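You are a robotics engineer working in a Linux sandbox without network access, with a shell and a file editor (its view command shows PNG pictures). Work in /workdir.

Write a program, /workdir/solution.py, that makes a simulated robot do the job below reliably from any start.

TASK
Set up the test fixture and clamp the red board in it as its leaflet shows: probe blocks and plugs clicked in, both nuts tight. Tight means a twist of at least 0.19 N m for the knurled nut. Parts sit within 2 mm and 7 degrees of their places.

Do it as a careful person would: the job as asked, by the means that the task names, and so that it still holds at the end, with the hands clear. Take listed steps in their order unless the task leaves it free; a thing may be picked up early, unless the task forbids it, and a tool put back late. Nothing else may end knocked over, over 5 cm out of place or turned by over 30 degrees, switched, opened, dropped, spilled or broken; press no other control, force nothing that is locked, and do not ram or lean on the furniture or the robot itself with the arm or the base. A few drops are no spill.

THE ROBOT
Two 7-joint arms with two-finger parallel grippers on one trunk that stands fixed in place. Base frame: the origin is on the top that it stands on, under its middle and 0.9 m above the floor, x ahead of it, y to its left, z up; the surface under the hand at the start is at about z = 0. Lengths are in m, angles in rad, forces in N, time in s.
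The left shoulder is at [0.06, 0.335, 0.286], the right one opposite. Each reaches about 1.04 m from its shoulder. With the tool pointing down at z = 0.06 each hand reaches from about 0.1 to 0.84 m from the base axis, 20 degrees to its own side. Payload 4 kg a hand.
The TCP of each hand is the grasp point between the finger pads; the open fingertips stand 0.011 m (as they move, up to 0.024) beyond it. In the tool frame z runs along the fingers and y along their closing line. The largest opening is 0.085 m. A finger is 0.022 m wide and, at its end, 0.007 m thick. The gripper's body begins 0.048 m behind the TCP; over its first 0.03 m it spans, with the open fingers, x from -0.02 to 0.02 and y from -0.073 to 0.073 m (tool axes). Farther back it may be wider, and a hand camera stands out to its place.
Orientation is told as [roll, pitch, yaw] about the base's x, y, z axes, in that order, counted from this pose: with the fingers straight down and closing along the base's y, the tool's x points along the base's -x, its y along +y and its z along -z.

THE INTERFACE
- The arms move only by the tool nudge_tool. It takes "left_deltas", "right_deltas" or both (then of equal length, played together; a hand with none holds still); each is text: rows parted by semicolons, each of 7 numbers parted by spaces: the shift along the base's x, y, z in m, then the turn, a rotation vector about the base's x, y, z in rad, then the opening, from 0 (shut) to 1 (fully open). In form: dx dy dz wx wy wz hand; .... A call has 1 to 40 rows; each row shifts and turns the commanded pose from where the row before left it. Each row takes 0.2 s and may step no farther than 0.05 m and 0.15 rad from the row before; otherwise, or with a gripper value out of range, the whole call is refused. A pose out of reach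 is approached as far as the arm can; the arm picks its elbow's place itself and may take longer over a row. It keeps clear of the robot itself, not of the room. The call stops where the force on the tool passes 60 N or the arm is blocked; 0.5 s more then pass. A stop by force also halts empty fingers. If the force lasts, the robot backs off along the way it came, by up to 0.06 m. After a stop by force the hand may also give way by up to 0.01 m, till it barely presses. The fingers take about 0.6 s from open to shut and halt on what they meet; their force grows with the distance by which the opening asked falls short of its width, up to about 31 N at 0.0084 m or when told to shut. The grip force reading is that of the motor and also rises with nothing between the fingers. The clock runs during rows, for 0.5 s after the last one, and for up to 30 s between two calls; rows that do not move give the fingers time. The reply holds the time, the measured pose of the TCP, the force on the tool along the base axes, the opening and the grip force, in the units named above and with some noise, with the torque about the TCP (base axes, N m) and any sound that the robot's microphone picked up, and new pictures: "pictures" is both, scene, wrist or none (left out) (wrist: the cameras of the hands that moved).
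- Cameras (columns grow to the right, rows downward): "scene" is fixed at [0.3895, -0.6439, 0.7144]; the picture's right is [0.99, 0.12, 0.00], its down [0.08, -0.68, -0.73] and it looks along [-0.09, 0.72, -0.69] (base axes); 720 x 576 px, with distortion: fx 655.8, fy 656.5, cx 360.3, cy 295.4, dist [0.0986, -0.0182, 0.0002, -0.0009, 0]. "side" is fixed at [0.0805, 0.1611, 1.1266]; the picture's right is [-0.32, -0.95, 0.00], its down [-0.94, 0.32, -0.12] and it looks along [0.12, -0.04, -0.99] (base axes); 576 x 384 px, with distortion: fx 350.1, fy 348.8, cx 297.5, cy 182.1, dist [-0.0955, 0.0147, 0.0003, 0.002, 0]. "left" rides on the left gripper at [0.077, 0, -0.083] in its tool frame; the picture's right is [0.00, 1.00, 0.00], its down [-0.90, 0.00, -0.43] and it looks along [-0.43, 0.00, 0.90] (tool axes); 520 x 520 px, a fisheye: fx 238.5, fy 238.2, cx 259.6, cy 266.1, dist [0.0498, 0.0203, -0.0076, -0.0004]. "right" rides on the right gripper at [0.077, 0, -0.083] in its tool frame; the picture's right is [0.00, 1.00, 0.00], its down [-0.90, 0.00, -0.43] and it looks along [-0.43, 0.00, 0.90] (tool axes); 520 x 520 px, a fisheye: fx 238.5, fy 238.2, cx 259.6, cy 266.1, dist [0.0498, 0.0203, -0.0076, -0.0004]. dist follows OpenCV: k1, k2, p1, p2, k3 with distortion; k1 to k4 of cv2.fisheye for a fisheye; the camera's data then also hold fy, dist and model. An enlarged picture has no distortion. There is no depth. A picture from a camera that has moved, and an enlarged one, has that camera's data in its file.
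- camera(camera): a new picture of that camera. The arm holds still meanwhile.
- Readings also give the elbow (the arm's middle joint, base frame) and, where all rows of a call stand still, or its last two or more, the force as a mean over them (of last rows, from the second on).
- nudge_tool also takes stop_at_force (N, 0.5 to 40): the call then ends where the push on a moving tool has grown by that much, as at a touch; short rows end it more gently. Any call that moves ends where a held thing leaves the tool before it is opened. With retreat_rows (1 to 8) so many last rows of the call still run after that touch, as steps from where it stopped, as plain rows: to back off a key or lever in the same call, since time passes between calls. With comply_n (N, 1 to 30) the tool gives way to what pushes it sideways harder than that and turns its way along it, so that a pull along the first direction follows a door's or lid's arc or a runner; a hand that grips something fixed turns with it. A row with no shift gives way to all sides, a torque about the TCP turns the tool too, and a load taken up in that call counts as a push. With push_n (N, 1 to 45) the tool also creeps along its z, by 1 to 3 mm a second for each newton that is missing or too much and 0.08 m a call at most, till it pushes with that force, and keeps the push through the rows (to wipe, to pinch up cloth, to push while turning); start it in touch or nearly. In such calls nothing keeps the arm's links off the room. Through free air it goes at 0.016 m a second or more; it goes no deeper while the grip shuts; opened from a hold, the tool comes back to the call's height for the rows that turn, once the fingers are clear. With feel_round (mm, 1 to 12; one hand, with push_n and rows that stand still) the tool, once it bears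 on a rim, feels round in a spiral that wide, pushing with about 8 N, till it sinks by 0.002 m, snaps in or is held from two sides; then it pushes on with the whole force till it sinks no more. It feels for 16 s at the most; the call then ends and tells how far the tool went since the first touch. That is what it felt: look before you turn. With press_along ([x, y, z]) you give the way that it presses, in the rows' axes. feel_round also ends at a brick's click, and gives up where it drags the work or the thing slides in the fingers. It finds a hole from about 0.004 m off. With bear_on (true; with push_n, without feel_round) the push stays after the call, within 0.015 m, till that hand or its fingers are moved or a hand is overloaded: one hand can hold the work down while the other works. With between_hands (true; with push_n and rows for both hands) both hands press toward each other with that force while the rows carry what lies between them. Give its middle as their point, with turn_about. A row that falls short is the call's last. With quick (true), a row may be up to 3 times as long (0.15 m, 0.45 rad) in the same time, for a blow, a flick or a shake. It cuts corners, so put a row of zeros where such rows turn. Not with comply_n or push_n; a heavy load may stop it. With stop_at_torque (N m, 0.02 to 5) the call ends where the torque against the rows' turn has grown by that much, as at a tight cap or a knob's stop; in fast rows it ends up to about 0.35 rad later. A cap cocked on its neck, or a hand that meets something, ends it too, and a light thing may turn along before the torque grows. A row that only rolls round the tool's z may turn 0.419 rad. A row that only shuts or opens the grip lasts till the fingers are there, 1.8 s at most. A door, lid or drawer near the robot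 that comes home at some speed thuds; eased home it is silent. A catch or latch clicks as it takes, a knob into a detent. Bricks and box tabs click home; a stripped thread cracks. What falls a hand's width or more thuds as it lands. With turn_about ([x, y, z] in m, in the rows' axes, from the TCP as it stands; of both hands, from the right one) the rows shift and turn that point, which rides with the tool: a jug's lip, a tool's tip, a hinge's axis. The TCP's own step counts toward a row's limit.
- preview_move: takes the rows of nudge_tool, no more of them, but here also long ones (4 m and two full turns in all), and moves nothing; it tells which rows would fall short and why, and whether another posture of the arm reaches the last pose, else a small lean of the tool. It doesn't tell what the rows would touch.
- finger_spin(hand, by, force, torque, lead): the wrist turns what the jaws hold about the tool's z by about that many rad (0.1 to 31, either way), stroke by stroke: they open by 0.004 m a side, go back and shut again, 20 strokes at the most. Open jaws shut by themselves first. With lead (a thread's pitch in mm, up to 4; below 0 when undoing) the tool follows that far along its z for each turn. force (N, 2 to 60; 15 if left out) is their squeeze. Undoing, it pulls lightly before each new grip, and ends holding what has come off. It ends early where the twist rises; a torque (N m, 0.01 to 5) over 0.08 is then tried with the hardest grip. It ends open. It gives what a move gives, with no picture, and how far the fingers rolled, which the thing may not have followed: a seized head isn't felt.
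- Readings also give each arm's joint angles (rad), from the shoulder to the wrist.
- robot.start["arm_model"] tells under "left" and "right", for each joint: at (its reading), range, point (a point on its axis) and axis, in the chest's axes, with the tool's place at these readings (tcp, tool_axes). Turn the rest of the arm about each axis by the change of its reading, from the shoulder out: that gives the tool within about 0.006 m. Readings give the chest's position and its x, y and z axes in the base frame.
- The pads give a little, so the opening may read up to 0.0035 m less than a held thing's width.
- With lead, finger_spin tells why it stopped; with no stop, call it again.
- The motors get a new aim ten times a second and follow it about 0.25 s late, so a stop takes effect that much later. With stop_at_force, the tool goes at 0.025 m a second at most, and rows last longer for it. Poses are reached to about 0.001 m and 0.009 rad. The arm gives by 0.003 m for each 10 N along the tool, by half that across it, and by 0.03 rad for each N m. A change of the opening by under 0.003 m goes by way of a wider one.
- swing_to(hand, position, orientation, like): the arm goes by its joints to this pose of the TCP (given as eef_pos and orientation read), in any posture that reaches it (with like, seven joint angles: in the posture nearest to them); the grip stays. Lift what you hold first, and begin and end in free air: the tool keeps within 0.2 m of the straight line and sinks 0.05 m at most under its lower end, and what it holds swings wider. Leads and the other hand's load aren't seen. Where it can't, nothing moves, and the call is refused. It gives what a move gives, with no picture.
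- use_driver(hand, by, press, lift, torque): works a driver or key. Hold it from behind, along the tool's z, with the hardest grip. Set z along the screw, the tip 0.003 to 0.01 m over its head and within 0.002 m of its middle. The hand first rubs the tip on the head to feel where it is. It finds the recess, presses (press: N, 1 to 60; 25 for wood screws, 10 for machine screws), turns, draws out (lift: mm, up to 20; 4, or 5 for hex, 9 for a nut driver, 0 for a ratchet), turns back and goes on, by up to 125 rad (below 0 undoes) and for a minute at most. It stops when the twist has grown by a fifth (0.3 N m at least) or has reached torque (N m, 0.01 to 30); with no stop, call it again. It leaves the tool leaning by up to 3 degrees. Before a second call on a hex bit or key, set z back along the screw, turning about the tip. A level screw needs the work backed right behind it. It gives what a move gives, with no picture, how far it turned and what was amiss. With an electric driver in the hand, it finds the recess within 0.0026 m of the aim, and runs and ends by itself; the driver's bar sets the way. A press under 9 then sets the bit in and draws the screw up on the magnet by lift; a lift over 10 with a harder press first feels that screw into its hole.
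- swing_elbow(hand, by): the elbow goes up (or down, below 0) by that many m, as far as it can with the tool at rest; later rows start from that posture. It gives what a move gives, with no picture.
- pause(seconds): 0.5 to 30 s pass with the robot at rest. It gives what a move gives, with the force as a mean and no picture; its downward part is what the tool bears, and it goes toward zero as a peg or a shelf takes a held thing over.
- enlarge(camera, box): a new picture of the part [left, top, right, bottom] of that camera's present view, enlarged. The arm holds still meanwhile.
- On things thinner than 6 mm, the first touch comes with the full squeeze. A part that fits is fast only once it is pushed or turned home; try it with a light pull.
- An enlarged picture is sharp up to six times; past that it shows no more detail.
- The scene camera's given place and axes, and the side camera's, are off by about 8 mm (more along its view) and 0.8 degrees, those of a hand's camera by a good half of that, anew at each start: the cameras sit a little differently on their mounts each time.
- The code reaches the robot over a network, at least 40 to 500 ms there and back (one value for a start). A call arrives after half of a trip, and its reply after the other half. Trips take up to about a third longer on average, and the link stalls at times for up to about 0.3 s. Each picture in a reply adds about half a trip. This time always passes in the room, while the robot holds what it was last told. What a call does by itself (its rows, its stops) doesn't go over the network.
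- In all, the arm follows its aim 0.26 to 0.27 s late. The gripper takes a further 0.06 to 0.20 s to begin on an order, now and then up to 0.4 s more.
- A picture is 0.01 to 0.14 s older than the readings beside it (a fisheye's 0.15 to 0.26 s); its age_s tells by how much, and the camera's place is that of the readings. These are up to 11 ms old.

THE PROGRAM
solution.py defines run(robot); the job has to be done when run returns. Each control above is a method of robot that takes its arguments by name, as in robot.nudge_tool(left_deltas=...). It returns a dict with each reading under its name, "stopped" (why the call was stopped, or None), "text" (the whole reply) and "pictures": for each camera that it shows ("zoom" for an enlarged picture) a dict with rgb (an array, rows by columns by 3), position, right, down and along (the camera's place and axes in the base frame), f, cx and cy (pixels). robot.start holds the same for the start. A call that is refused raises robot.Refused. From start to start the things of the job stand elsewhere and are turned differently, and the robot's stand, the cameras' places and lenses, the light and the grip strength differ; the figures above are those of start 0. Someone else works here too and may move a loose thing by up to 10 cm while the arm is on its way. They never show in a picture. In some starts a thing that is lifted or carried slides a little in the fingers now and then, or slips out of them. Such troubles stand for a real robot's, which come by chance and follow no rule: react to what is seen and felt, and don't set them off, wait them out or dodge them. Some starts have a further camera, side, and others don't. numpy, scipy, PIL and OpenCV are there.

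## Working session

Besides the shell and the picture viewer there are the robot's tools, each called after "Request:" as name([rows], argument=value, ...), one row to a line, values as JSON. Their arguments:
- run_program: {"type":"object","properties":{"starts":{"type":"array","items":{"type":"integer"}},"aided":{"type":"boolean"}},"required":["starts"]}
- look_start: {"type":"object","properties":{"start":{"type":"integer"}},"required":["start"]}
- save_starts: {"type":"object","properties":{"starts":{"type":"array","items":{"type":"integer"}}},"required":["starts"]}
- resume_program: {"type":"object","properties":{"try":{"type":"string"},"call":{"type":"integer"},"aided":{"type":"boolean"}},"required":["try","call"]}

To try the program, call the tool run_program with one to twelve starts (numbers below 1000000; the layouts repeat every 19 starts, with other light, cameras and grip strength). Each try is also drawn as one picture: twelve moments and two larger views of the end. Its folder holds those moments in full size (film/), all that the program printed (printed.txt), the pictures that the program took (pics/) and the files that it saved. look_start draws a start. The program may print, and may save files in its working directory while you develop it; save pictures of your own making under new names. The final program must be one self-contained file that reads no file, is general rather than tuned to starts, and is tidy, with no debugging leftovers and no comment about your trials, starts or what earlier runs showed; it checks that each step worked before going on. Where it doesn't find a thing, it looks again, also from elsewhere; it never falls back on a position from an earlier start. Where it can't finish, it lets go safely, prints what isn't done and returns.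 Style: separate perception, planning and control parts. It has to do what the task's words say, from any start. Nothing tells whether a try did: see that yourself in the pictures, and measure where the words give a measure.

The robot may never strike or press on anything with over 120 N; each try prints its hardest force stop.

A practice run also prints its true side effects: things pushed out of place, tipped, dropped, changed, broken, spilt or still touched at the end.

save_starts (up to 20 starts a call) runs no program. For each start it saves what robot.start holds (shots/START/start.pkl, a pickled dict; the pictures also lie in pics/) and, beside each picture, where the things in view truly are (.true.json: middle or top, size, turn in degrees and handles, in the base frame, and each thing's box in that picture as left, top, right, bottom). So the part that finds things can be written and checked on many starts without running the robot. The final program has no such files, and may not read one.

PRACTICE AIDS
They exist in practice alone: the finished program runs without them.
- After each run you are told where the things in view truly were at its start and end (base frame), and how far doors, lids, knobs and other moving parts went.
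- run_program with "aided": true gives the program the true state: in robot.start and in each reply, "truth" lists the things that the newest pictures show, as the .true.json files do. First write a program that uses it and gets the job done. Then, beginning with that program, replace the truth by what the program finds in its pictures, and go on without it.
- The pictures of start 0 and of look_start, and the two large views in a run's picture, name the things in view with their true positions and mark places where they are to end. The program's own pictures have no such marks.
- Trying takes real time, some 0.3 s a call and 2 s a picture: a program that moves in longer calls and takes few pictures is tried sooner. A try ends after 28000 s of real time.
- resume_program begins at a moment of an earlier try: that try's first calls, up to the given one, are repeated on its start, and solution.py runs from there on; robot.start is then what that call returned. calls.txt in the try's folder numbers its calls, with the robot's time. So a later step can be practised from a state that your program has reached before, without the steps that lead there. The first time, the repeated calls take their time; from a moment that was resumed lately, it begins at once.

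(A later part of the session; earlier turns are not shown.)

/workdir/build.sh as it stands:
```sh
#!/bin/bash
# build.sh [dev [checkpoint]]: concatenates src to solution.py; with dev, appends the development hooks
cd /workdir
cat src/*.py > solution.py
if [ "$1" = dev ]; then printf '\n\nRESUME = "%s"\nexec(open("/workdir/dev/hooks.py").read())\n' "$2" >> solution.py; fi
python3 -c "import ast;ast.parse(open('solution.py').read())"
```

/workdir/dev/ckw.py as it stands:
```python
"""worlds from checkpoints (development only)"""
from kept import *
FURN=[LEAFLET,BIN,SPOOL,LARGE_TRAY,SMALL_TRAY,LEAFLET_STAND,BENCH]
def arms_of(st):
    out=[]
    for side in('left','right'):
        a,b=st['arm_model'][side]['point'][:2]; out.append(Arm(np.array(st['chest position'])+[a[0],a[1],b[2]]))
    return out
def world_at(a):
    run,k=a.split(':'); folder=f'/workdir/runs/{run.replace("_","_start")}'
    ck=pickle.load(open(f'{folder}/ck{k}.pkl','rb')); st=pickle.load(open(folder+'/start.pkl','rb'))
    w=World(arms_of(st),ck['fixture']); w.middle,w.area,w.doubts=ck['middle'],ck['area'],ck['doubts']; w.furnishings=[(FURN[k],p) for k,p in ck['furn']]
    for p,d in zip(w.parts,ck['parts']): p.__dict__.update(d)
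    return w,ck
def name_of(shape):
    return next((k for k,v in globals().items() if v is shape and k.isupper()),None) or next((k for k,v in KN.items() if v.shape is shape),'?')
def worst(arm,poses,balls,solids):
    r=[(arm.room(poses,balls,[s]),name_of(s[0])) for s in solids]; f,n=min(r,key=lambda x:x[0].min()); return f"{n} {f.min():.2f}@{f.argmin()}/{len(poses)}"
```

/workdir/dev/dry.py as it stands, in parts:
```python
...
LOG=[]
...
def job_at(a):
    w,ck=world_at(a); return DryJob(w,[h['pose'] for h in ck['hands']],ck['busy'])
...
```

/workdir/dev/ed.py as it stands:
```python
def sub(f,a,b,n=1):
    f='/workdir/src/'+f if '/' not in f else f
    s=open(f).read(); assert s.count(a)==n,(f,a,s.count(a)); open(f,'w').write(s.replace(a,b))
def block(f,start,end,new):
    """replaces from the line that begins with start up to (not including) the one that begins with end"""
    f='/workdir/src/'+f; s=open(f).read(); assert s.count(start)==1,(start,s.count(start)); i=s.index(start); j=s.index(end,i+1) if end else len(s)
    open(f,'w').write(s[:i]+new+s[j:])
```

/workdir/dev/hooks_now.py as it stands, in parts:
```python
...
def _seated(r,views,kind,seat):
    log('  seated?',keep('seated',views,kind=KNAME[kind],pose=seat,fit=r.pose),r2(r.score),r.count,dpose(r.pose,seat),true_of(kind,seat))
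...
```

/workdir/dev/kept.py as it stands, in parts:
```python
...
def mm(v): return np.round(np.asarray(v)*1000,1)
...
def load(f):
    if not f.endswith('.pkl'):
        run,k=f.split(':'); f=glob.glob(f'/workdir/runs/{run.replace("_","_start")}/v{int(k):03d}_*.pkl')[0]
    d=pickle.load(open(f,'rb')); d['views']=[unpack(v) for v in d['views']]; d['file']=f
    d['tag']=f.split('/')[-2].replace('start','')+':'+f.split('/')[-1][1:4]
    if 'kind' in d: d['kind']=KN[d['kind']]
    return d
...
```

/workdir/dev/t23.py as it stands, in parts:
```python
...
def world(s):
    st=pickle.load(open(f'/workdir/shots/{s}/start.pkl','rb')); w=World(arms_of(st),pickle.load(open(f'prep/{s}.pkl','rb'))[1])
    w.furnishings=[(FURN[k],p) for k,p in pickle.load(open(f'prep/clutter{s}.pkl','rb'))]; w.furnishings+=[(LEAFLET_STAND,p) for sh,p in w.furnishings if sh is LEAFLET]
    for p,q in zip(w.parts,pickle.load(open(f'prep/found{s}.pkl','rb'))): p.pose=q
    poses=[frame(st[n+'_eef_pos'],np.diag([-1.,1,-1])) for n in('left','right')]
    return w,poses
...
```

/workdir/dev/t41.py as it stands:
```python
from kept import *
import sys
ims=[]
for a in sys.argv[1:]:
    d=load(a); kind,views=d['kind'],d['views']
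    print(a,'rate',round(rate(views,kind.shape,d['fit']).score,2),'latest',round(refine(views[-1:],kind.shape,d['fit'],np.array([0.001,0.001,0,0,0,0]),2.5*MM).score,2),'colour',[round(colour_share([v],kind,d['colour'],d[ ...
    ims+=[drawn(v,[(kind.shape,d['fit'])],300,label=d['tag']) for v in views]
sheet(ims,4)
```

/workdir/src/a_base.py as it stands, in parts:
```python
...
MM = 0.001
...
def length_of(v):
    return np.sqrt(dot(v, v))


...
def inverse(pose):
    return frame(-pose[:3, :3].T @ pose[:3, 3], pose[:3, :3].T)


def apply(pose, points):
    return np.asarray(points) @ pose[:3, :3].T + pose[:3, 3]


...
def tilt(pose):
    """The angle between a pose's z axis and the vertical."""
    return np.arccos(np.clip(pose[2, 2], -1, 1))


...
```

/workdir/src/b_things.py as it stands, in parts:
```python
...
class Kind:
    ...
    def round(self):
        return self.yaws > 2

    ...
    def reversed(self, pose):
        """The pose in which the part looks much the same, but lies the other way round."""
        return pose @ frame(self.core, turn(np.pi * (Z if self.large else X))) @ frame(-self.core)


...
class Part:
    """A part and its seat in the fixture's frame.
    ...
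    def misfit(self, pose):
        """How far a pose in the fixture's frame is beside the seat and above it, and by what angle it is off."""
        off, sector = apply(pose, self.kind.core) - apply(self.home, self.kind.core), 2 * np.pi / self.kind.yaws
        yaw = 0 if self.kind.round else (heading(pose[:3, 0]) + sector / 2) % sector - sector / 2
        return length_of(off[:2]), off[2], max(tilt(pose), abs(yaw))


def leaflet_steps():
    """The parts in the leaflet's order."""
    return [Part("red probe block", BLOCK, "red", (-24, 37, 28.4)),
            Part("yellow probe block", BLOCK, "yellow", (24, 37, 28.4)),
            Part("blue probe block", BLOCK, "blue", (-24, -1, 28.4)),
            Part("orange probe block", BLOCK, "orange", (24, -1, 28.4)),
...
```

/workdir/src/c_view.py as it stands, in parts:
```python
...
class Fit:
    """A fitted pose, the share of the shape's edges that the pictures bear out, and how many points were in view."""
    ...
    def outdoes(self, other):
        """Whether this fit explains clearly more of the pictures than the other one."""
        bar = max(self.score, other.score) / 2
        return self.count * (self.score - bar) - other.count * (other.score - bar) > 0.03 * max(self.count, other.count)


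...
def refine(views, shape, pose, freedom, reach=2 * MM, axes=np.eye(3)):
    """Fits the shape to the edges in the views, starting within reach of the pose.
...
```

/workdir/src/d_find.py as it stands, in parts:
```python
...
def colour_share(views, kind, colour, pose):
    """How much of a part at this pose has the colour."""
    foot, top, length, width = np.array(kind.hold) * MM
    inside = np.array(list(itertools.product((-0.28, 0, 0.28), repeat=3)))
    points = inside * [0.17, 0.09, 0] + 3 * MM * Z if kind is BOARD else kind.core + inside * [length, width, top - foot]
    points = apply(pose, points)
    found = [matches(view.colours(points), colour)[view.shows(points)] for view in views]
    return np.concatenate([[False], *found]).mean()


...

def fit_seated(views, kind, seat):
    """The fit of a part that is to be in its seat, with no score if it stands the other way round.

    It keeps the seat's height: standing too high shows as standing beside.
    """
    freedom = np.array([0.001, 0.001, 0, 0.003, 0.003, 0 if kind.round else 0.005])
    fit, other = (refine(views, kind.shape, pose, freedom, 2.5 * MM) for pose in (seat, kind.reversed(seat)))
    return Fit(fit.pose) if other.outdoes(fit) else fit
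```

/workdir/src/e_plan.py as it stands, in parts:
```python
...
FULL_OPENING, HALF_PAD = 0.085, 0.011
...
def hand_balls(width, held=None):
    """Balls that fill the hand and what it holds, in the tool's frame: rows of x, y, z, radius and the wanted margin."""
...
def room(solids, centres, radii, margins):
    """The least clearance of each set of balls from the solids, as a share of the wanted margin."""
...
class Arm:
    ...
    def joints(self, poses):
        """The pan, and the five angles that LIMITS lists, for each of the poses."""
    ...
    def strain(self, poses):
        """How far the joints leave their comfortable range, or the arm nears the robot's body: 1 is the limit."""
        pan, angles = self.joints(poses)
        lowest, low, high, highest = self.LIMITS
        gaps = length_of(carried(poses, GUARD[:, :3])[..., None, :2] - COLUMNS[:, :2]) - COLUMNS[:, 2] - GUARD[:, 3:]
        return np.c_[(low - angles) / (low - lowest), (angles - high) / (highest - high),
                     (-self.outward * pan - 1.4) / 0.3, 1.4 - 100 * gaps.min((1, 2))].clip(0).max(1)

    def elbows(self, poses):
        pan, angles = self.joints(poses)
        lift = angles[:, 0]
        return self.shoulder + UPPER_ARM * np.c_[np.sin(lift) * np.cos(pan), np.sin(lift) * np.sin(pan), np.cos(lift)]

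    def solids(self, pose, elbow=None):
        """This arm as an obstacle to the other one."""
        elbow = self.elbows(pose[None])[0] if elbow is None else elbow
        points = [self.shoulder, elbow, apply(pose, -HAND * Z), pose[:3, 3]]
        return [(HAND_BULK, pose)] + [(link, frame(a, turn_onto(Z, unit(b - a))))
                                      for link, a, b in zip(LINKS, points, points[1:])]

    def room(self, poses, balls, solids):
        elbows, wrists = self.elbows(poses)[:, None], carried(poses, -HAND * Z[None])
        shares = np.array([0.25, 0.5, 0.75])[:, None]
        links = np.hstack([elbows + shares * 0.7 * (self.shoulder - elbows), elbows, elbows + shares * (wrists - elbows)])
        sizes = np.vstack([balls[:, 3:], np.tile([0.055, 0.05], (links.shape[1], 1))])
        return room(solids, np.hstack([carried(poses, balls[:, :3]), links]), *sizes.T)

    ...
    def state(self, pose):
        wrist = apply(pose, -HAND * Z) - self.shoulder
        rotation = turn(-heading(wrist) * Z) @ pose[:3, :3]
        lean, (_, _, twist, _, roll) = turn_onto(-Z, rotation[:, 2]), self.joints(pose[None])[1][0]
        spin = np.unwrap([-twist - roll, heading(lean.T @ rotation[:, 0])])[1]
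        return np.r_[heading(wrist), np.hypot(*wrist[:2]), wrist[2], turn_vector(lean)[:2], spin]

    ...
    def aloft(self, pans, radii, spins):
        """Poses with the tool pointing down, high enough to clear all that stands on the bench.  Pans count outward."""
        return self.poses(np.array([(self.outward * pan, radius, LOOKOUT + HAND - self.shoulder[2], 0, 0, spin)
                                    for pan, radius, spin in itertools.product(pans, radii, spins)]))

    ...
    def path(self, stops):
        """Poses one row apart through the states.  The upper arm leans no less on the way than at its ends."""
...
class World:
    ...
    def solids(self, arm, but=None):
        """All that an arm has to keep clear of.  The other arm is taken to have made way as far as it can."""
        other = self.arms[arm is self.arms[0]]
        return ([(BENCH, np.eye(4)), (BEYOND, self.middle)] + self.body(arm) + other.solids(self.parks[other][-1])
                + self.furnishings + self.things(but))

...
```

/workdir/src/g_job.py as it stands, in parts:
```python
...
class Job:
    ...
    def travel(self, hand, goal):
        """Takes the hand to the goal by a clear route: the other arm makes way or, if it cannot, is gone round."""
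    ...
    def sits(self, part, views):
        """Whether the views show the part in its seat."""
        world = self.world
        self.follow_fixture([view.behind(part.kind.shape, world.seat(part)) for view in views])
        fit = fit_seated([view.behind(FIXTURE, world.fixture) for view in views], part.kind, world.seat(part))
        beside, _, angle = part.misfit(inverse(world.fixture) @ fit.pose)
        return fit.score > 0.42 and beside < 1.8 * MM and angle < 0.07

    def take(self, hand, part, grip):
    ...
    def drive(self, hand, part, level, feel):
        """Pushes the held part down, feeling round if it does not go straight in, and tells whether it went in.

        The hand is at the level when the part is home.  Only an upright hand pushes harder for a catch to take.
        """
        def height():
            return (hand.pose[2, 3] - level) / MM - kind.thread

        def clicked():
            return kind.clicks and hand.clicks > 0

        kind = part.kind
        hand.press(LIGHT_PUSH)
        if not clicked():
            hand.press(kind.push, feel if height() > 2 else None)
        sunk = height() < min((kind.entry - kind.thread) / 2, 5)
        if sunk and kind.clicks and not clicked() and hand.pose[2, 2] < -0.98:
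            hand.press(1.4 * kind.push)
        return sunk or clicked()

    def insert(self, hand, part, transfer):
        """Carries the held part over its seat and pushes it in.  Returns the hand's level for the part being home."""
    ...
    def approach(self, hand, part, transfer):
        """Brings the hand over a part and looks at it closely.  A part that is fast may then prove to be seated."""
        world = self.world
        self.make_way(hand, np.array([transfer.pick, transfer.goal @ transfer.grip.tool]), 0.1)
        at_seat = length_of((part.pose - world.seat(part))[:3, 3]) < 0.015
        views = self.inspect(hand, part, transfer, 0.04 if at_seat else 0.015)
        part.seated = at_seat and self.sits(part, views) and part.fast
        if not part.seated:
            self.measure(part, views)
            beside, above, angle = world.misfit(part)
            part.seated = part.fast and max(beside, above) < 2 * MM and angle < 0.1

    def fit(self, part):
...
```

```bash
cd /workdir/dev && cat > /tmp/e1.py <<'EOF'
import sys; sys.path.insert(0,'/workdir/dev')
from ed import *
sub('b_things.py','''        return length_of(off[:2]), off[2], max(tilt(pose), abs(yaw))
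''','''        return length_of(off[:2]), off[2], max(tilt(pose), abs(yaw))

    def is_home(self, pose):
        """Whether a pose in the fixture's frame is that of the seat, with no corner standing up."""
        beside, above, angle = self.misfit(pose)
        rises = (apply(pose, self.kind.shape.hull) - apply(self.home, self.kind.shape.hull))[:, 2]
        return beside < 1.8 * MM and above < 2 * MM and rises.max() < 3 * MM and angle < 0.1
''')
block('d_find.py','def fit_seated(',None,'''def fit_seated(views, kind, seat):
    """The fit of a part that is to be in its seat, with no score if it stands the other way round.

    A small part keeps the seat's height: standing too high shows as standing beside.
    """
    freedom = (2, 2, 2, 30, 30, 15) if kind.large else (1, 1, 0, 3, 3, 0 if kind.round else 5)
    fit, other = (refine(views, kind.shape, pose, 0.001 * np.array(freedom), (4 if kind.large else 2.5) * MM)
                  for pose in (seat, kind.reversed(seat)))
    return Fit(fit.pose) if other.outdoes(fit) else fit
''')
sub('g_job.py','''        beside, _, angle = part.misfit(inverse(world.fixture) @ fit.pose)
        return fit.score > 0.42 and beside < 1.8 * MM and angle < 0.07
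''','''        return fit.score > 0.42 and part.is_home(inverse(world.fixture) @ fit.pose)
''')
sub('g_job.py','''            beside, above, angle = world.misfit(part)
            part.seated = part.fast and max(beside, above) < 2 * MM and angle < 0.1
''','''            part.seated = part.fast and part.is_home(inverse(world.fixture) @ part.pose)
''')
sub('g_job.py','(kind.entry - kind.thread) / 2, 5)','(kind.entry - kind.thread) / 3, 5)')
EOF
python3 /tmp/e1.py && cd .. && ./build.sh && cd dev && cat kept.py | head -40 && cat heights.py && cat > t42.py <<'EOF'
"""is_home on all kept seat checks"""
from kept import *
import sys,collections
rows=collections.defaultdict(list)
for f in sorted(f for r in sys.argv[2:] for f in glob.glob(f'/workdir/runs/{r}_*/v*_seated.pkl')):
    d=pickle.load(open(f,'rb'))
    if d['kind'] not in sys.argv[1].split(','): continue
    name=d['kind']; d=load(f); kind,seat,views=d['kind'],d['pose'],d['views']
    T=d['truth']; tr=''
    if T:
        T=T['things'] if isinstance(T,dict) else T; m=apply(seat,kind.shape.middle); t=min(T,key=lambda t:np.linalg.norm(t['centre']-m)); tr=f"{mm(t['centre']-m)} t{t['tilt']}"
    a=fit_seated(views,kind,seat); p=Part('',kind,'',(0,0,0)); loc=inverse(seat)@a.pose
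    ok=a.score>0.42 and p.is_home(loc); b,h,an=p.misfit(loc); top=(apply(loc,kind.shape.hull)-kind.shape.hull)[:,2].max()
    rows[name].append(ok)
    if not ok or top>0.002 or b>0.0014: print(f"{name} {d['tag']:12s} {len(views)} {'ok ' if ok else 'NO '} true {tr} | {a.score:.2f} b{mm(b)} h{mm(h)} top{mm(top)}")
print({k:(sum(v),len(v)) for k,v in rows.items()})
EOF
OMP_NUM_THREADS=1 python3 t42.py board,plate 014 015 016 017 020 021 023 025 026
```

```text
"""loads the views that the hooks kept (development only)"""
from lib import *
import pickle,glob,re
np.set_printoptions(precision=2,suppress=True,linewidth=200)
def mm(v): return np.round(np.asarray(v)*1000,1)
def dpose(a,b): return f"{mm(a[:3,3]-b[:3,3])} {np.round(np.degrees(turn_vector(a[:3,:3]@b[:3,:3].T)),1)}"
KN={'plug':PLUG,'nut':NUT,'pin':PIN,'plate':PLATE,'block':BLOCK,'board':BOARD,'sleeve':SLEEVE,'post':POST}
KNAME={v:k for k,v in KN.items()}
def cover_shape(b,r):
    for k in KN.values():
        if len(b)==len(k.shape.boxes) and len(r)==len(k.shape.rounds) and np.allclose(b,k.shape.boxes,atol=1e-3) and np.allclose(r,k.shape.rounds,atol=1e-3): return k.shape
    if len(b)==4 and len(r)==2: return FIXTURE
    if not len(b)+len(r): return Shape(panes=[(0,0,0,1,1,1)])
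    return Shape(boxes=b/MM,rounds=r/MM,pitch=50)
def unpack(d):
    g=d['given']; pic=dict(position=g[:3,3],right=g[:3,0],down=g[:3,1],along=g[:3,2],f=d['focal'][0],fy=d['focal'][1],cx=d['centre'][0],cy=d['centre'][1],rgb=cv2.imdecode(d['png'],1))
    if d['fisheye'] is not None: pic.update(model='fisheye',dist=d['fisheye'])
    v=View(pic,cover=[(cover_shape(b,r),p) for b,r,p in d['cover']],white=d['white']); v.pose=d['pose']; return v
def load(f):
    if not f.endswith('.pkl'):
        run,k=f.split(':'); f=glob.glob(f'/workdir/runs/{run.replace("_","_start")}/v{int(k):03d}_*.pkl')[0]
    d=pickle.load(open(f,'rb')); d['views']=[unpack(v) for v in d['views']]; d['file']=f
    d['tag']=f.split('/')[-2].replace('start','')+':'+f.split('/')[-1][1:4]
    if 'kind' in d: d['kind']=KN[d['kind']]
    return d
def drawn(v,items,size=400,label=''):
    im=np.clip((v.rgb/max(v.white.max(),np.percentile(v.rgb,98)))**0.75*235,0,255).astype(np.uint8); k=size/len(im); im=cv2.resize(im,(size,size),interpolation=cv2.INTER_AREA)
    for (shape,pose),c in zip(items,[(0,255,0),(255,0,255),(0,160,255)]):
        for u in Outline(v,shape,pose).pixels: cv2.circle(im,(int(((u[0]+.5)*k-.5)*16),int(((u[1]+.5)*k-.5)*16)),15,c,-1,cv2.LINE_AA,4)
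    cv2.putText(im,label,(3,14),0,0.45,(255,255,0),1,cv2.LINE_AA); return im
def sheet(ims,cols=3,name='/workdir/dev/a.png'):
    ims=list(ims)+[0*ims[0]]*(-len(ims)%cols)
    cv2.imwrite(name,np.vstack([np.hstack(ims[i:i+cols]) for i in range(0,len(ims),cols)])[...,::-1])
if __name__=='__main__':
    import sys; ims=[]
    for a in sys.argv[1:]:
        d=load(a); shape=d['kind'].shape if 'kind' in d else FIXTURE
        ims+=[drawn(v,[(shape,d['fit']),(shape,d['pose'])],label=d['tag']) for v in d['views']]
    sheet(ims)
import glob,re,sys,collections,numpy as np
R=collections.defaultdict(list); S=collections.defaultdict(list)
for f in sorted(f for r in sys.argv[1:] for f in glob.glob(f'/workdir/runs/{r}_*/out.txt')):
    cur=''
    for l in open(f):
        m=re.search(r'PLAN (.*) ([LR]) (seat|STAGE) \S+ lean (\d+) (\d+) w (\S+) short (\S+)',l)
        if m: cur=m[1].split()[-1]+('-short' if float(m[7]) else '')
        m=re.search(r'drive True heights \[([^\]]*)\] moved \[([^\]]*)\] \[([^\]]*)\]',l)
        if m: R[cur].append((float(m[1].split()[-1]),f.split('/')[3].replace('_start','_')+':'+l.split()[0][1:],float(m[1].split()[1])))
        m=re.search(r'seated\? (\S+) (\S+) (\d+)',l)
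        if m: S[cur].append((float(m[2]),f.split('/')[3].replace('_start','_')+':'+m[1][1:]))
for k,v in R.items():
    v.sort(); h=np.array([x[0] for x in v]); print(k,len(v),np.percentile(h,[0,5,50,95]).round(1),'straight',np.mean([x[2]-x[0]<2 for x in v]).round(2),[x[:2] for x in v[-4:]])
for k,v in S.items():
    v.sort(); h=np.array([x[0] for x in v]); print('seen',k,len(v),np.percentile(h,[5,50,95]).round(2),v[:5])
plate 017_20:060   1 NO  true [-0.2 -0.5  0.1] t0 | 0.58 b1.9 h-0.0 top1.5
plate 020_29:062   1 ok  true [-0.2 -0.5  0.1] t0 | 0.59 b1.5 h-0.1 top1.5
board 020_39:045   1 ok  true [-0.5 -1.  -0.2] t0 | 0.66 b0.6 h0.8 top2.5
plate 020_46:064   1 ok  true [-0.6 -0.5  0.1] t0 | 0.53 b1.8 h0.5 top2.0
board 021_21:061   1 NO  true [-1.5  2.5  1.8] t3 | 0.70 b3.2 h2.1 top4.4
board 021_21:063   2 NO  true [-1.9  2.3  1.8] t3 | 0.65 b3.2 h1.3 top3.5
board 021_21:066   1 NO  true [-1.6  2.7  1.8] t3 | 0.69 b3.2 h2.0 top4.2
board 021_21:068   2 NO  true [-1.7  2.5  1.8] t3 | 0.68 b3.3 h2.0 top4.3
board 021_21:071   1 NO  true [-0.8  2.7  1.8] t3 | 0.69 b2.5 h2.1 top4.2
board 021_21:073   2 NO  true [-0.7  2.8  1.8] t3 | 0.70 b2.4 h1.9 top3.7
board 021_21:076   1 NO  true [0.3 2.6 1.8] t3 | 0.69 b2.5 h2.3 top4.5
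board 021_21:078   2 NO  true [0.4 2.8 1.8] t3 | 0.69 b2.5 h1.9 top3.8
board 021_21:081   1 NO  true [-0.5  2.7  1.8] t3 | 0.68 b2.4 h2.1 top4.1
board 021_21:083   2 NO  true [-0.7  2.7  1.8] t3 | 0.71 b2.4 h2.1 top4.2
board 021_21:086   1 NO  true [1.4 2.6 1.8] t3 | 0.69 b2.3 h2.4 top4.5
board 021_21:088   2 NO  true [1.3 2.8 1.8] t3 | 0.71 b2.3 h2.1 top4.2
board 021_21:091   1 NO  true [2.5 2.7 1.8] t3 | 0.70 b2.9 h2.5 top4.6
board 021_21:093   2 NO  true [2.3 2.5 1.8] t3 | 0.72 b2.9 h2.1 top4.1
board 021_21:096   1 NO  true [2.1 3.7 1.8] t3 | 0.68 b3.5 h2.5 top4.6
board 021_21:098   2 NO  true [2.4 3.8 1.8] t3 | 0.71 b3.5 h1.9 top3.4
board 021_21:101   1 NO  true [2.3 3.6 1.8] t3 | 0.67 b3.5 h2.2 top4.3
board 021_21:103   2 NO  true [2.5 3.5 1.8] t3 | 0.71 b3.6 h2.3 top4.2
board 021_21:106   1 NO  true [3.3 2.8 1.8] t3 | 0.69 b3.7 h2.2 top4.3
board 021_21:108   2 NO  true [3.1 2.6 1.8] t3 | 0.72 b3.7 h2.4 top4.8
board 021_21:111   1 NO  true [-0.5  2.8  1.8] t3 | 0.69 b2.4 h1.9 top4.1
board 021_21:113   2 NO  true [-0.5  2.7  1.8] t3 | 0.68 b2.4 h2.3 top4.5
board 021_21:116   1 NO  true [1.2 2.4 1.8] t3 | 0.67 b2.1 h2.3 top4.5
plate 021_21:132   1 NO  true [ 0.1 -0.1  2.2] t4 | 0.65 b1.4 h0.9 top3.6
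plate 023_21:084   1 ok  true [ 0.9 -0.7  0.1] t0 | 0.51 b1.3 h0.4 top2.1
plate 025_118:083  1 ok  true [ 0.5 -0.7  0.1] t0 | 0.50 b0.2 h0.4 top2.1
board 026_114:110  1 NO  true [-0.7  1.2  2.8] t3 | 0.60 b1.4 h3.8 top5.6
board 026_114:112  2 NO  true [-0.8  1.1  2.8] t3 | 0.63 b1.4 h2.9 top5.7
plate 026_114:127  1 NO  true [-0.7 -1.3  2.1] t3 | 0.57 b2.0 h2.3 top4.5
plate 026_114:129  2 NO  true [-0.4 -0.9  2.1] t3 | 0.52 b1.4 h2.6 top5.0
plate 026_117:074  1 ok  true [-0.3 -1.4  0.1] t0 | 0.55 b1.0 h0.9 top2.6
{'board': (np.int64(16), 41), 'plate': (np.int64(15), 19)}
```

```bash
cd /workdir/dev && python3 heights.py 016 017 020 021 023 025 026 | grep -v ^seen | cut -c1-220; OMP_NUM_THREADS=1 python3 t41.py 026_132:8 026_6:18 026_6:19 026_6:20
```

```text
block 136 [-3.3 -1.8 -0.5  0.2] straight 0.54 [(0.8, '021_54:531'), (0.8, '025_132:106'), (1.1, '023_24:207'), (1.2, '025_132:507')]
pin 43 [-1.  -0.4  0.   0.9] straight 0.56 [(0.6, '023_48:393'), (0.9, '025_132:717'), (1.1, '021_48:290'), (1.1, '023_21:375')]
post 41 [-0.9 -0.6  0.   0.6] straight 0.59 [(0.5, '026_114:460'), (0.6, '025_118:502'), (1.2, '021_48:393'), (1.4, '023_21:471')]
board 29 [-0.4 -0.4  0.9  2.3] straight 0.93 [(2.2, '021_21:588'), (2.3, '021_21:480'), (2.3, '021_21:600'), (2.9, '026_114:659')]
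sleeve 36 [-1.1 -0.6 -0.2  0.4] straight 0.0 [(0.2, '020_29:336'), (0.2, '025_123:417'), (0.9, '026_117:417'), (1.0, '023_21:549')]
plate 18 [-1.2 -0.7 -0.2  2.2] straight 0.0 [(0.7, '017_20:292'), (2.0, '021_21:701'), (2.0, '026_114:716'), (3.4, '025_118:599')]
nut 37 [2.2 4.6 5.3 5.9] straight 0.84 [(5.5, '026_114:757'), (5.8, '025_126:627'), (6.2, '026_114:736'), (6.3, '023_48:874')]
plug 42 [-3.8 -3.8 -0.2  0.3] straight 0.1 [(0.3, '017_20:373'), (0.3, '020_46:482'), (1.3, '023_48:948'), (1.3, '025_114:1093')]
pin-short 13 [-4.7 -4.  -2.   0.2] straight 0.46 [(-1.5, '021_54:474'), (-1.5, '025_125:247'), (0.2, '025_114:270'), (0.3, '021_21:281')]
post-short 12 [-3.3 -3.  -2.5 -1.4] straight 0.67 [(-1.9, '023_54:586'), (-1.7, '023_54:492'), (-1.4, '026_117:281'), (-1.3, '021_21:453')]
026_132:8 rate 0.78 latest 0.82 colour [np.float64(0.32), np.float64(0.0)]
026_6:18 rate 0.79 latest 0.88 colour [np.float64(0.21), np.float64(0.0)]
026_6:19 rate 0.86 latest 0.85 colour [np.float64(0.43), np.float64(0.32)]
026_6:20 rate 0.83 latest 0.85 colour [np.float64(0.32), np.float64(0.0)]
```

View /workdir/dev/a.png

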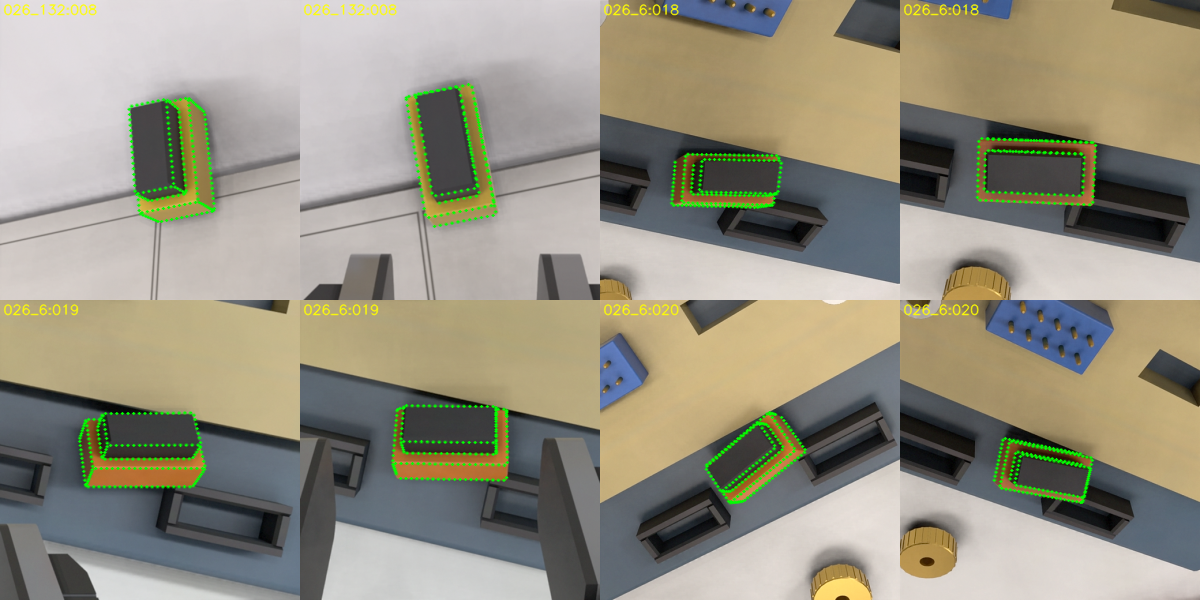

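```bash
cd /workdir/dev && cat > /tmp/e2.py <<'EOF'
import sys; sys.path.insert(0,'/workdir/dev')
from ed import *
sub('d_find.py','''    """How much of a part at this pose has the colour."""
    foot, top, length, width = np.array(kind.hold) * MM
    inside = np.array(list(itertools.product((-0.28, 0, 0.28), repeat=3)))
''','''    """How much of a part at this pose has the colour.  A block or plug on its head shows it only round its dark foot."""
    foot, top, length, width = np.array(kind.hold) * MM
    inside = np.array(list(itertools.product((-1, 0, 1), repeat=3))) * (0.44 if kind.clicks and tilt(pose) > 2 else 0.28)
''')
EOF
python3 /tmp/e2.py && cd .. && ./build.sh && cd dev && OMP_NUM_THREADS=1 python3 t41.py 026_132:8 026_6:18 026_6:19 026_6:20; python3 show.py '026_start132' 'DROP|NOTE|TROUBLE|PLAN|confirm' | cut -c1-170 | head -42;  python3 show.py '026_start6' 'DROP|NOTE|TROUBLE|PLAN|confirm' | cut -c1-170 | sed -n 8,42p
```

```text
026_132:8 rate 0.78 latest 0.82 colour [np.float64(0.54), np.float64(0.75)]
026_6:18 rate 0.79 latest 0.88 colour [np.float64(0.54), np.float64(0.75)]
026_6:19 rate 0.86 latest 0.85 colour [np.float64(0.57), np.float64(0.54)]
026_6:20 rate 0.83 latest 0.85 colour [np.float64(0.54), np.float64(0.57)]
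== 026_start132
[71 46s] NOTE dark-plate:0.43 n 15 lost ['white plug']
[92 123s] PLAN red probe block L seat 0.52 lean 9 9 w 15.8 short 0 real 319
[97 133s] confirm v001 0.0 [-0.1 -0.8 0] [0 0 0.3] at [47.9 704.3 11.6] tilt 0 true?
[97 133s] TROUBLE it is not where it was
[116 164s] NOTE red-block:0.75 white-plug:0.29 n 2 lost []
[116 164s] PLAN red probe block L seat 0.69 lean 0 0 w 15.8 short 0 real 393
[121 183s] confirm v002 0.84 [-0.6 0.8 0] [0 0 0.3] at [-18.1 662.1 11.6] tilt 0 true[-0.9 -0.1 0.4] t0
[136 208s] PLAN yellow probe block L seat 0.9 lean 18 18 w 15.8 short 0 real 443
[140 216s] confirm v007 0.8 [-0.9 0.7 0] [0. 0 0.3] at [375.4 436.8 11.6] tilt 0 true[-0.4 0.2 0.4] t0
[143 222s] DROP yellow probe block 13 26 [320.9 428. 122.9]
[145 228s] TROUBLE the left hand was stopped on its way
[162 248s] NOTE yellow-block:0.37 n 1 lost []
[162 248s] PLAN yellow probe block L seat 2.38 lean 5 9 w 15.8 short 0 real 497
[167 262s] confirm v008 0.0 [-10.8 -2.7 19.2] [-156.5 -7.6 -86.3] at [433. 449.8 15.6] tilt 135 true[-2. 0.2 0.4] t134
[167 262s] TROUBLE it is not where it was
[220 318s] NOTE n 0 lost ['yellow probe block']
[220 318s] TROUBLE it was not found
[250 340s] TROUBLE there is no clear route for the left hand
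[273 364s] NOTE n 0 lost ['yellow probe block']
[273 364s] TROUBLE it was not found
[293 396s] NOTE n 0 lost ['yellow probe block']
[293 396s] TROUBLE it was not found
[329 432s] NOTE n 0 lost ['yellow probe block']
[329 432s] TROUBLE it was not found
[388 482s] NOTE n 0 lost ['yellow probe block']
[388 482s] TROUBLE it was not found
[389 494s] TROUBLE there is no clear route for the left hand
[389 494s] TROUBLE there is no clear route for the left hand
[389 494s] TROUBLE there is no clear route for the left hand
[389 494s] TROUBLE there is no clear route for the left hand
[389 494s] TROUBLE it was not found
[395 510s] TROUBLE there is no clear route for the left hand
[395 510s] TROUBLE there is no clear route for the left hand
[395 510s] TROUBLE there is no clear route for the left hand
[395 510s] TROUBLE there is no clear route for the left hand
[395 510s] TROUBLE there is no clear route for the left hand
[396 542s] TROUBLE there is no clear route for the right hand
[396 542s] NOTE n 0 lost ['yellow probe block']
[396 542s] TROUBLE it was not found
[396 542s] TROUBLE there is no clear route for the left hand
[396 542s] TROUBLE there is no clear route for the left hand
[118 148s] PLAN red probe block L seat 0.22 lean 0 0 w 15.8 short 0 real 371
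[122 154s] confirm v002 0.8 [-0.2 -0.3 0] [0 0 -0.5] at [487.2 196.9 11.6] tilt 0 true[-0.2 0.1 0.4] t0
[135 173s] PLAN yellow probe block L seat 0.21 lean 0 0 w 15.8 short 0 real 405
[139 177s] confirm v007 0.72 [0.4 -0.1 0] [0 0 -0.3] at [450.3 278.2 11.6] tilt 0 true[-0.3 -0.2 0.4] t0
[150 192s] PLAN blue probe block R seat 0.25 lean 0 0 w 15.8 short 0 real 431
[155 202s] confirm v012 0.79 [1.1 -0.1 0] [0 0 0.2] at [143.2 116.3 11.6] tilt 0 true[-1.2 0.7 0.4] t0
[167 218s] PLAN orange probe block R seat 0.25 lean 0 0 w 15.8 short 0 real 467
[171 224s] confirm v017 0.81 [0.2 -0.2 0] [0 0 0.] at [504.7 152.1 11.6] tilt 0 true[-0.7 -0.1 0.4] t0
[174 229s] DROP orange probe block 12 16 [380.4 114.1 135.]
[176 234s] TROUBLE the right hand was stopped on its way
[203 254s] NOTE orange-block:0.36 orange-block:0.35 n 2 lost []
[203 254s] PLAN orange probe block L seat 1.52 lean 17 27 w 29.7 short 0 real 541
[208 264s] confirm v018 0.0 [5.3 0.2 25.9] [25.6 -132.7 -4.1] at [310.4 124.2 37.5] tilt 145 true[0.6 0.8 0.5] t145
[208 264s] TROUBLE it is not where it was
[252 312s] NOTE orange-block:0.32 n 1 lost []
[252 312s] PLAN orange probe block R seat 1.35 lean 24 9 w 29.7 short 0 real 655
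[257 323s] confirm v019 0.86 [0 -1.4 20.7] [20.9 -112.2 -3.6] at [310.6 124.3 36.2] tilt 147 true[0.4 0.7 1.8] t145
[257 323s] PLAN orange probe block None
[262 363s] confirm v020 0.0 [0.4 -0.1 2.2] [0.4 1.1 -0.1] at [310.8 124.3 38.5] tilt 146 true[0.2 0.7 -0.5] t145
[262 363s] TROUBLE it is not where it was
[280 387s] NOTE n 0 lost ['orange probe block']
[280 387s] TROUBLE it was not found
[326 421s] NOTE n 0 lost ['orange probe block']
[326 421s] TROUBLE it was not found
[362 446s] TROUBLE there is no clear route for the left hand
[377 460s] NOTE n 0 lost ['orange probe block']
[377 460s] TROUBLE it was not found
[397 488s] NOTE n 0 lost ['orange probe block']
[397 488s] TROUBLE it was not found
[431 517s] NOTE n 0 lost ['orange probe block']
[431 517s] TROUBLE it was not found
[459 538s] TROUBLE there is no clear route for the left hand
[459 538s] TROUBLE there is no clear route for the left hand
[473 555s] NOTE n 0 lost ['orange probe block']
[473 555s] TROUBLE it was not found
```

```bash
cd /workdir/dev && ls ../runs/026_start132/ck*.pkl | tr '\n' ' ' | sed 's#../runs/026_start132/##g'; echo; python3 show.py '026_start132' 355 397 -j | cut -c1-330 | head -30; cat > t43.py <<'EOF'
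from dry import *
import sys
for a in sys.argv[1:]:
    w,ck=world_at(a)
    for h,arm in zip(ck['hands'],w.arms):
        p=h['pose']; print(a,'pose',mm(p[:3,3]),'state',arm.state(p),'joints',arm.joints(p[None])[1][0],'strain',arm.strain(p[None]),'elbow',mm(h['elbow']),'model',mm(arm.elbows(p[None])[0]), worst(arm,p[None],hand_balls(0.085),w.solids(arm)))
EOF
OMP_NUM_THREADS=1 python3 t43.py 026_132:388 026_132:389 026_132:395 026_132:396
```

```text
ck136.pkl ck147.pkl ck168.pkl ck220.pkl ck273.pkl ck293.pkl ck329.pkl ck389.pkl ck396.pkl ck401.pkl ck403.pkl ck408.pkl ck414.pkl ck427.pkl ck433.pkl ck441.pkl ck450.pkl ck456.pkl ck92.pkl ck98.pkl 
== 026_start132
[388 482s] NOTE n 0 lost ['yellow probe block']
[388 482s] TROUBLE it was not found
[389 494s] TROUBLE there is no clear route for the left hand
[389 494s] TROUBLE there is no clear route for the left hand
[389 494s] TROUBLE there is no clear route for the left hand
[389 494s] TROUBLE there is no clear route for the left hand
[389 494s] TROUBLE it was not found
[395 510s] TROUBLE there is no clear route for the left hand
[395 510s] TROUBLE there is no clear route for the left hand
[395 510s] TROUBLE there is no clear route for the left hand
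[395 510s] TROUBLE there is no clear route for the left hand
[395 510s] TROUBLE there is no clear route for the left hand
[396 542s] TROUBLE there is no clear route for the right hand
[396 542s] NOTE n 0 lost ['yellow probe block']
[396 542s] TROUBLE it was not found
[396 542s] TROUBLE there is no clear route for the left hand
[396 542s] TROUBLE there is no clear route for the left hand
[396 542s] TROUBLE there is no clear route for the left hand
[396 542s] TROUBLE there is no clear route for the left hand
[396 542s] TROUBLE there is no clear route for the left hand
[396 542s] TROUBLE there is no clear route for the right hand
[396 542s] TROUBLE it was not found
[396 542s] TROUBLE there is no clear route for the left hand
[396 542s] TROUBLE there is no clear route for the left hand
[396 542s] TROUBLE there is no clear route for the left hand
[396 542s] TROUBLE there is no clear route for the left hand
[396 542s] TROUBLE it was not found
[396 542s] TROUBLE there is no clear route for the left hand
[396 542s] TROUBLE there is no clear route for the left handTraceback (most recent call last):
  File "/workdir/dev/t43.py", line 4, in <module>
    w,ck=world_at(a)
         ~~~~~~~~^^^
  File "/workdir/dev/ckw.py", line 11, in world_at
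    ck=pickle.load(open(f'{folder}/ck{k}.pkl','rb')); st=pickle.load(open(folder+'/start.pkl','rb'))
                   ~~~~^^^^^^^^^^^^^^^^^^^^^^^^^^^^
FileNotFoundError: [Errno 2] No such file or directory: '/workdir/runs/026_start132/ck388.pkl'
```

```bash
cd /workdir/dev && OMP_NUM_THREADS=1 python3 t43.py 026_132:389 026_132:396; cat > t44.py <<'EOF'
from dry import *
import sys
for a in sys.argv[1:]:
    job=job_at(a); w=job.world
    for hand in job.hands:
        poses = hand.arm.aloft(np.arange(-1.34, 1.6, 0.22), (0.41,), (-0.7,))
        free = hand.arm.room(poses, hand_balls(FULL_OPENING), w.solids(hand.arm))
        for pose in poses[free>1.5]:
            j=job_at(a); h=j.hands[job.hands.index(hand)]; LOG.clear()
            try: j.travel(h,pose); r='ok'
            except Trouble: r='NO'
            print(a,hand.side,hand.arm.state(pose)[0].round(2),r,[x[:250] for x in LOG[:1]] if r=='NO' else '')
EOF
OMP_NUM_THREADS=1 python3 t44.py 026_132:389
```

```text
026_132:389 pose [235.4 -41.1 299.4] state [-1.13  0.41  0.32 -0.   -0.   -2.19] joints [ 0.26  1.58 -0.    1.3   2.19] strain [0.] elbow [158.2 256.2 688.9] model [106.2 233.1 692.6] OWN_BASE 1.68@0/1
026_132:389 pose [ 421.4 -134.4  300.1] state [0.5  0.41 0.32 0.   0.   0.  ] joints [ 0.26  1.58  0.    1.3  -0.  ] strain [0.] elbow [ 135.1 -236.7  691.1] model [ 154.8 -278.7  692.5] BEYOND 1.37@0/1
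026_132:396 pose [209.3 -53.  299.6] state [-1.2   0.41  0.32  0.   -0.   -1.6 ] joints [0.26 1.58 0.01 1.3  1.59] strain [0.] elbow [145.3 245.2 689.8] model [ 99.  229.3 692.4] OWN_BASE 1.68@0/1
026_132:396 pose [ 421.4 -134.4  300.1] state [0.5  0.41 0.32 0.   0.   0.  ] joints [ 0.26  1.58  0.    1.3  -0.  ] strain [0.] elbow [ 135.1 -236.7  691.1] model [ 154.8 -278.7  692.5] BEYOND 1.37@0/1
026_132:389 left -1.12 ok 
026_132:389 left -0.46 NO ["\n     #[235 -41 299]->[427 148 300] [1.68 1.68] ['HAND_BULK -0.10@5/17 s0.0@0', 'HAND_BULK -0.10@5/17 s0.0@0', 'HAND_BULK -0.10@5/17 s0.0@0']"]
026_132:389 left -0.24 NO ["\n     #[235 -41 299]->[458 232 300] [1.68 1.68] ['HAND_BULK -0.06@4/19 s0.0@0', 'HAND_BULK -0.06@4/19 s0.0@0', 'HAND_BULK -0.06@4/19 s0.0@0']"]
026_132:389 left -0.02 NO ["\n     #[235 -41 299]->[470 321 300] [1.68 1.68] ['HAND_BULK -0.01@4/20 s0.0@0', 'HAND_BULK -0.01@4/20 s0.0@0', 'HAND_BULK -0.01@4/20 s0.0@0']"]
026_132:389 left 0.2 NO ["\n     #[235 -41 299]->[462 411 300] [1.68 1.68] ['HAND_BULK 0.00@3/22 s0.0@0', 'HAND_BULK 0.00@3/22 s0.0@0', 'HAND_BULK 0.00@3/22 s0.0@0']"]
026_132:389 left 0.42 NO ["\n     #[235 -41 299]->[434 497 300] [1.68 1.68] ['HAND_BULK 0.01@3/24 s0.0@0', 'HAND_BULK 0.01@3/24 s0.0@0', 'HAND_BULK 0.01@3/24 s0.0@0']"]
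026_132:389 left 0.64 NO ["\n     #[235 -41 299]->[389 574 300] [1.68 1.68] ['HAND_BULK 0.03@3/26 s0.0@0', 'HAND_BULK 0.03@3/26 s0.0@0', 'HAND_BULK 0.03@3/26 s0.0@0']"]
026_132:389 left 0.86 NO ["\n     #[235 -41 299]->[327 640 300] [1.68 1.68] ['HAND_BULK 0.08@3/27 s0.0@0', 'HAND_BULK 0.08@3/27 s0.0@0', 'HAND_BULK 0.08@3/27 s0.0@0']"]
026_132:389 left 1.08 NO ["\n     #[235 -41 299]->[253 691 300] [1.68 1.68] ['HAND_BULK 0.11@3/29 s0.0@0', 'HAND_BULK 0.11@3/29 s0.0@0', 'HAND_BULK 0.11@3/29 s0.0@0']"]
026_132:389 left 1.3 NO ["\n     #[235 -41 299]->[169 725 300] [1.68 1.68] ['HAND_BULK 0.14@2/31 s0.0@0', 'HAND_BULK 0.14@2/31 s0.0@0', 'HAND_BULK 0.14@2/31 s0.0@0']"]
026_132:389 left 1.52 NO ["\n     #[235 -41 299]->[ 81 739 300] [1.68 1.68] ['HAND_BULK 0.11@2/32 s0.0@0', 'HAND_BULK 0.11@2/32 s0.0@0', 'HAND_BULK 0.11@2/32 s0.0@0']"]
026_132:389 right 1.12 NO ["\n     #[235 -41 299]->[462 248 300] [1.68 1.68] ['HAND_BULK 0.14@3/12 s0.0@0', 'HAND_BULK 0.14@3/12 s0.0@0', 'HAND_BULK 0.14@3/12 s0.0@0']"]
026_132:389 right 0.9 NO ["\n     #[235 -41 299]->[462 248 300] [1.68 1.68] ['HAND_BULK 0.14@3/12 s0.0@0', 'HAND_BULK 0.14@3/12 s0.0@0', 'HAND_BULK 0.14@3/12 s0.0@0']"]
026_132:389 right -1.52 NO ["\n     #[ 421 -134  300]->[  81 -739  300] [0.7  1.68] ['BEYOND -4.37@16/22 s0.0@0', 'BEYOND -4.37@16/22 s0.0@0', 'BEYOND -4.37@16/22 s0.0@0']"]
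```

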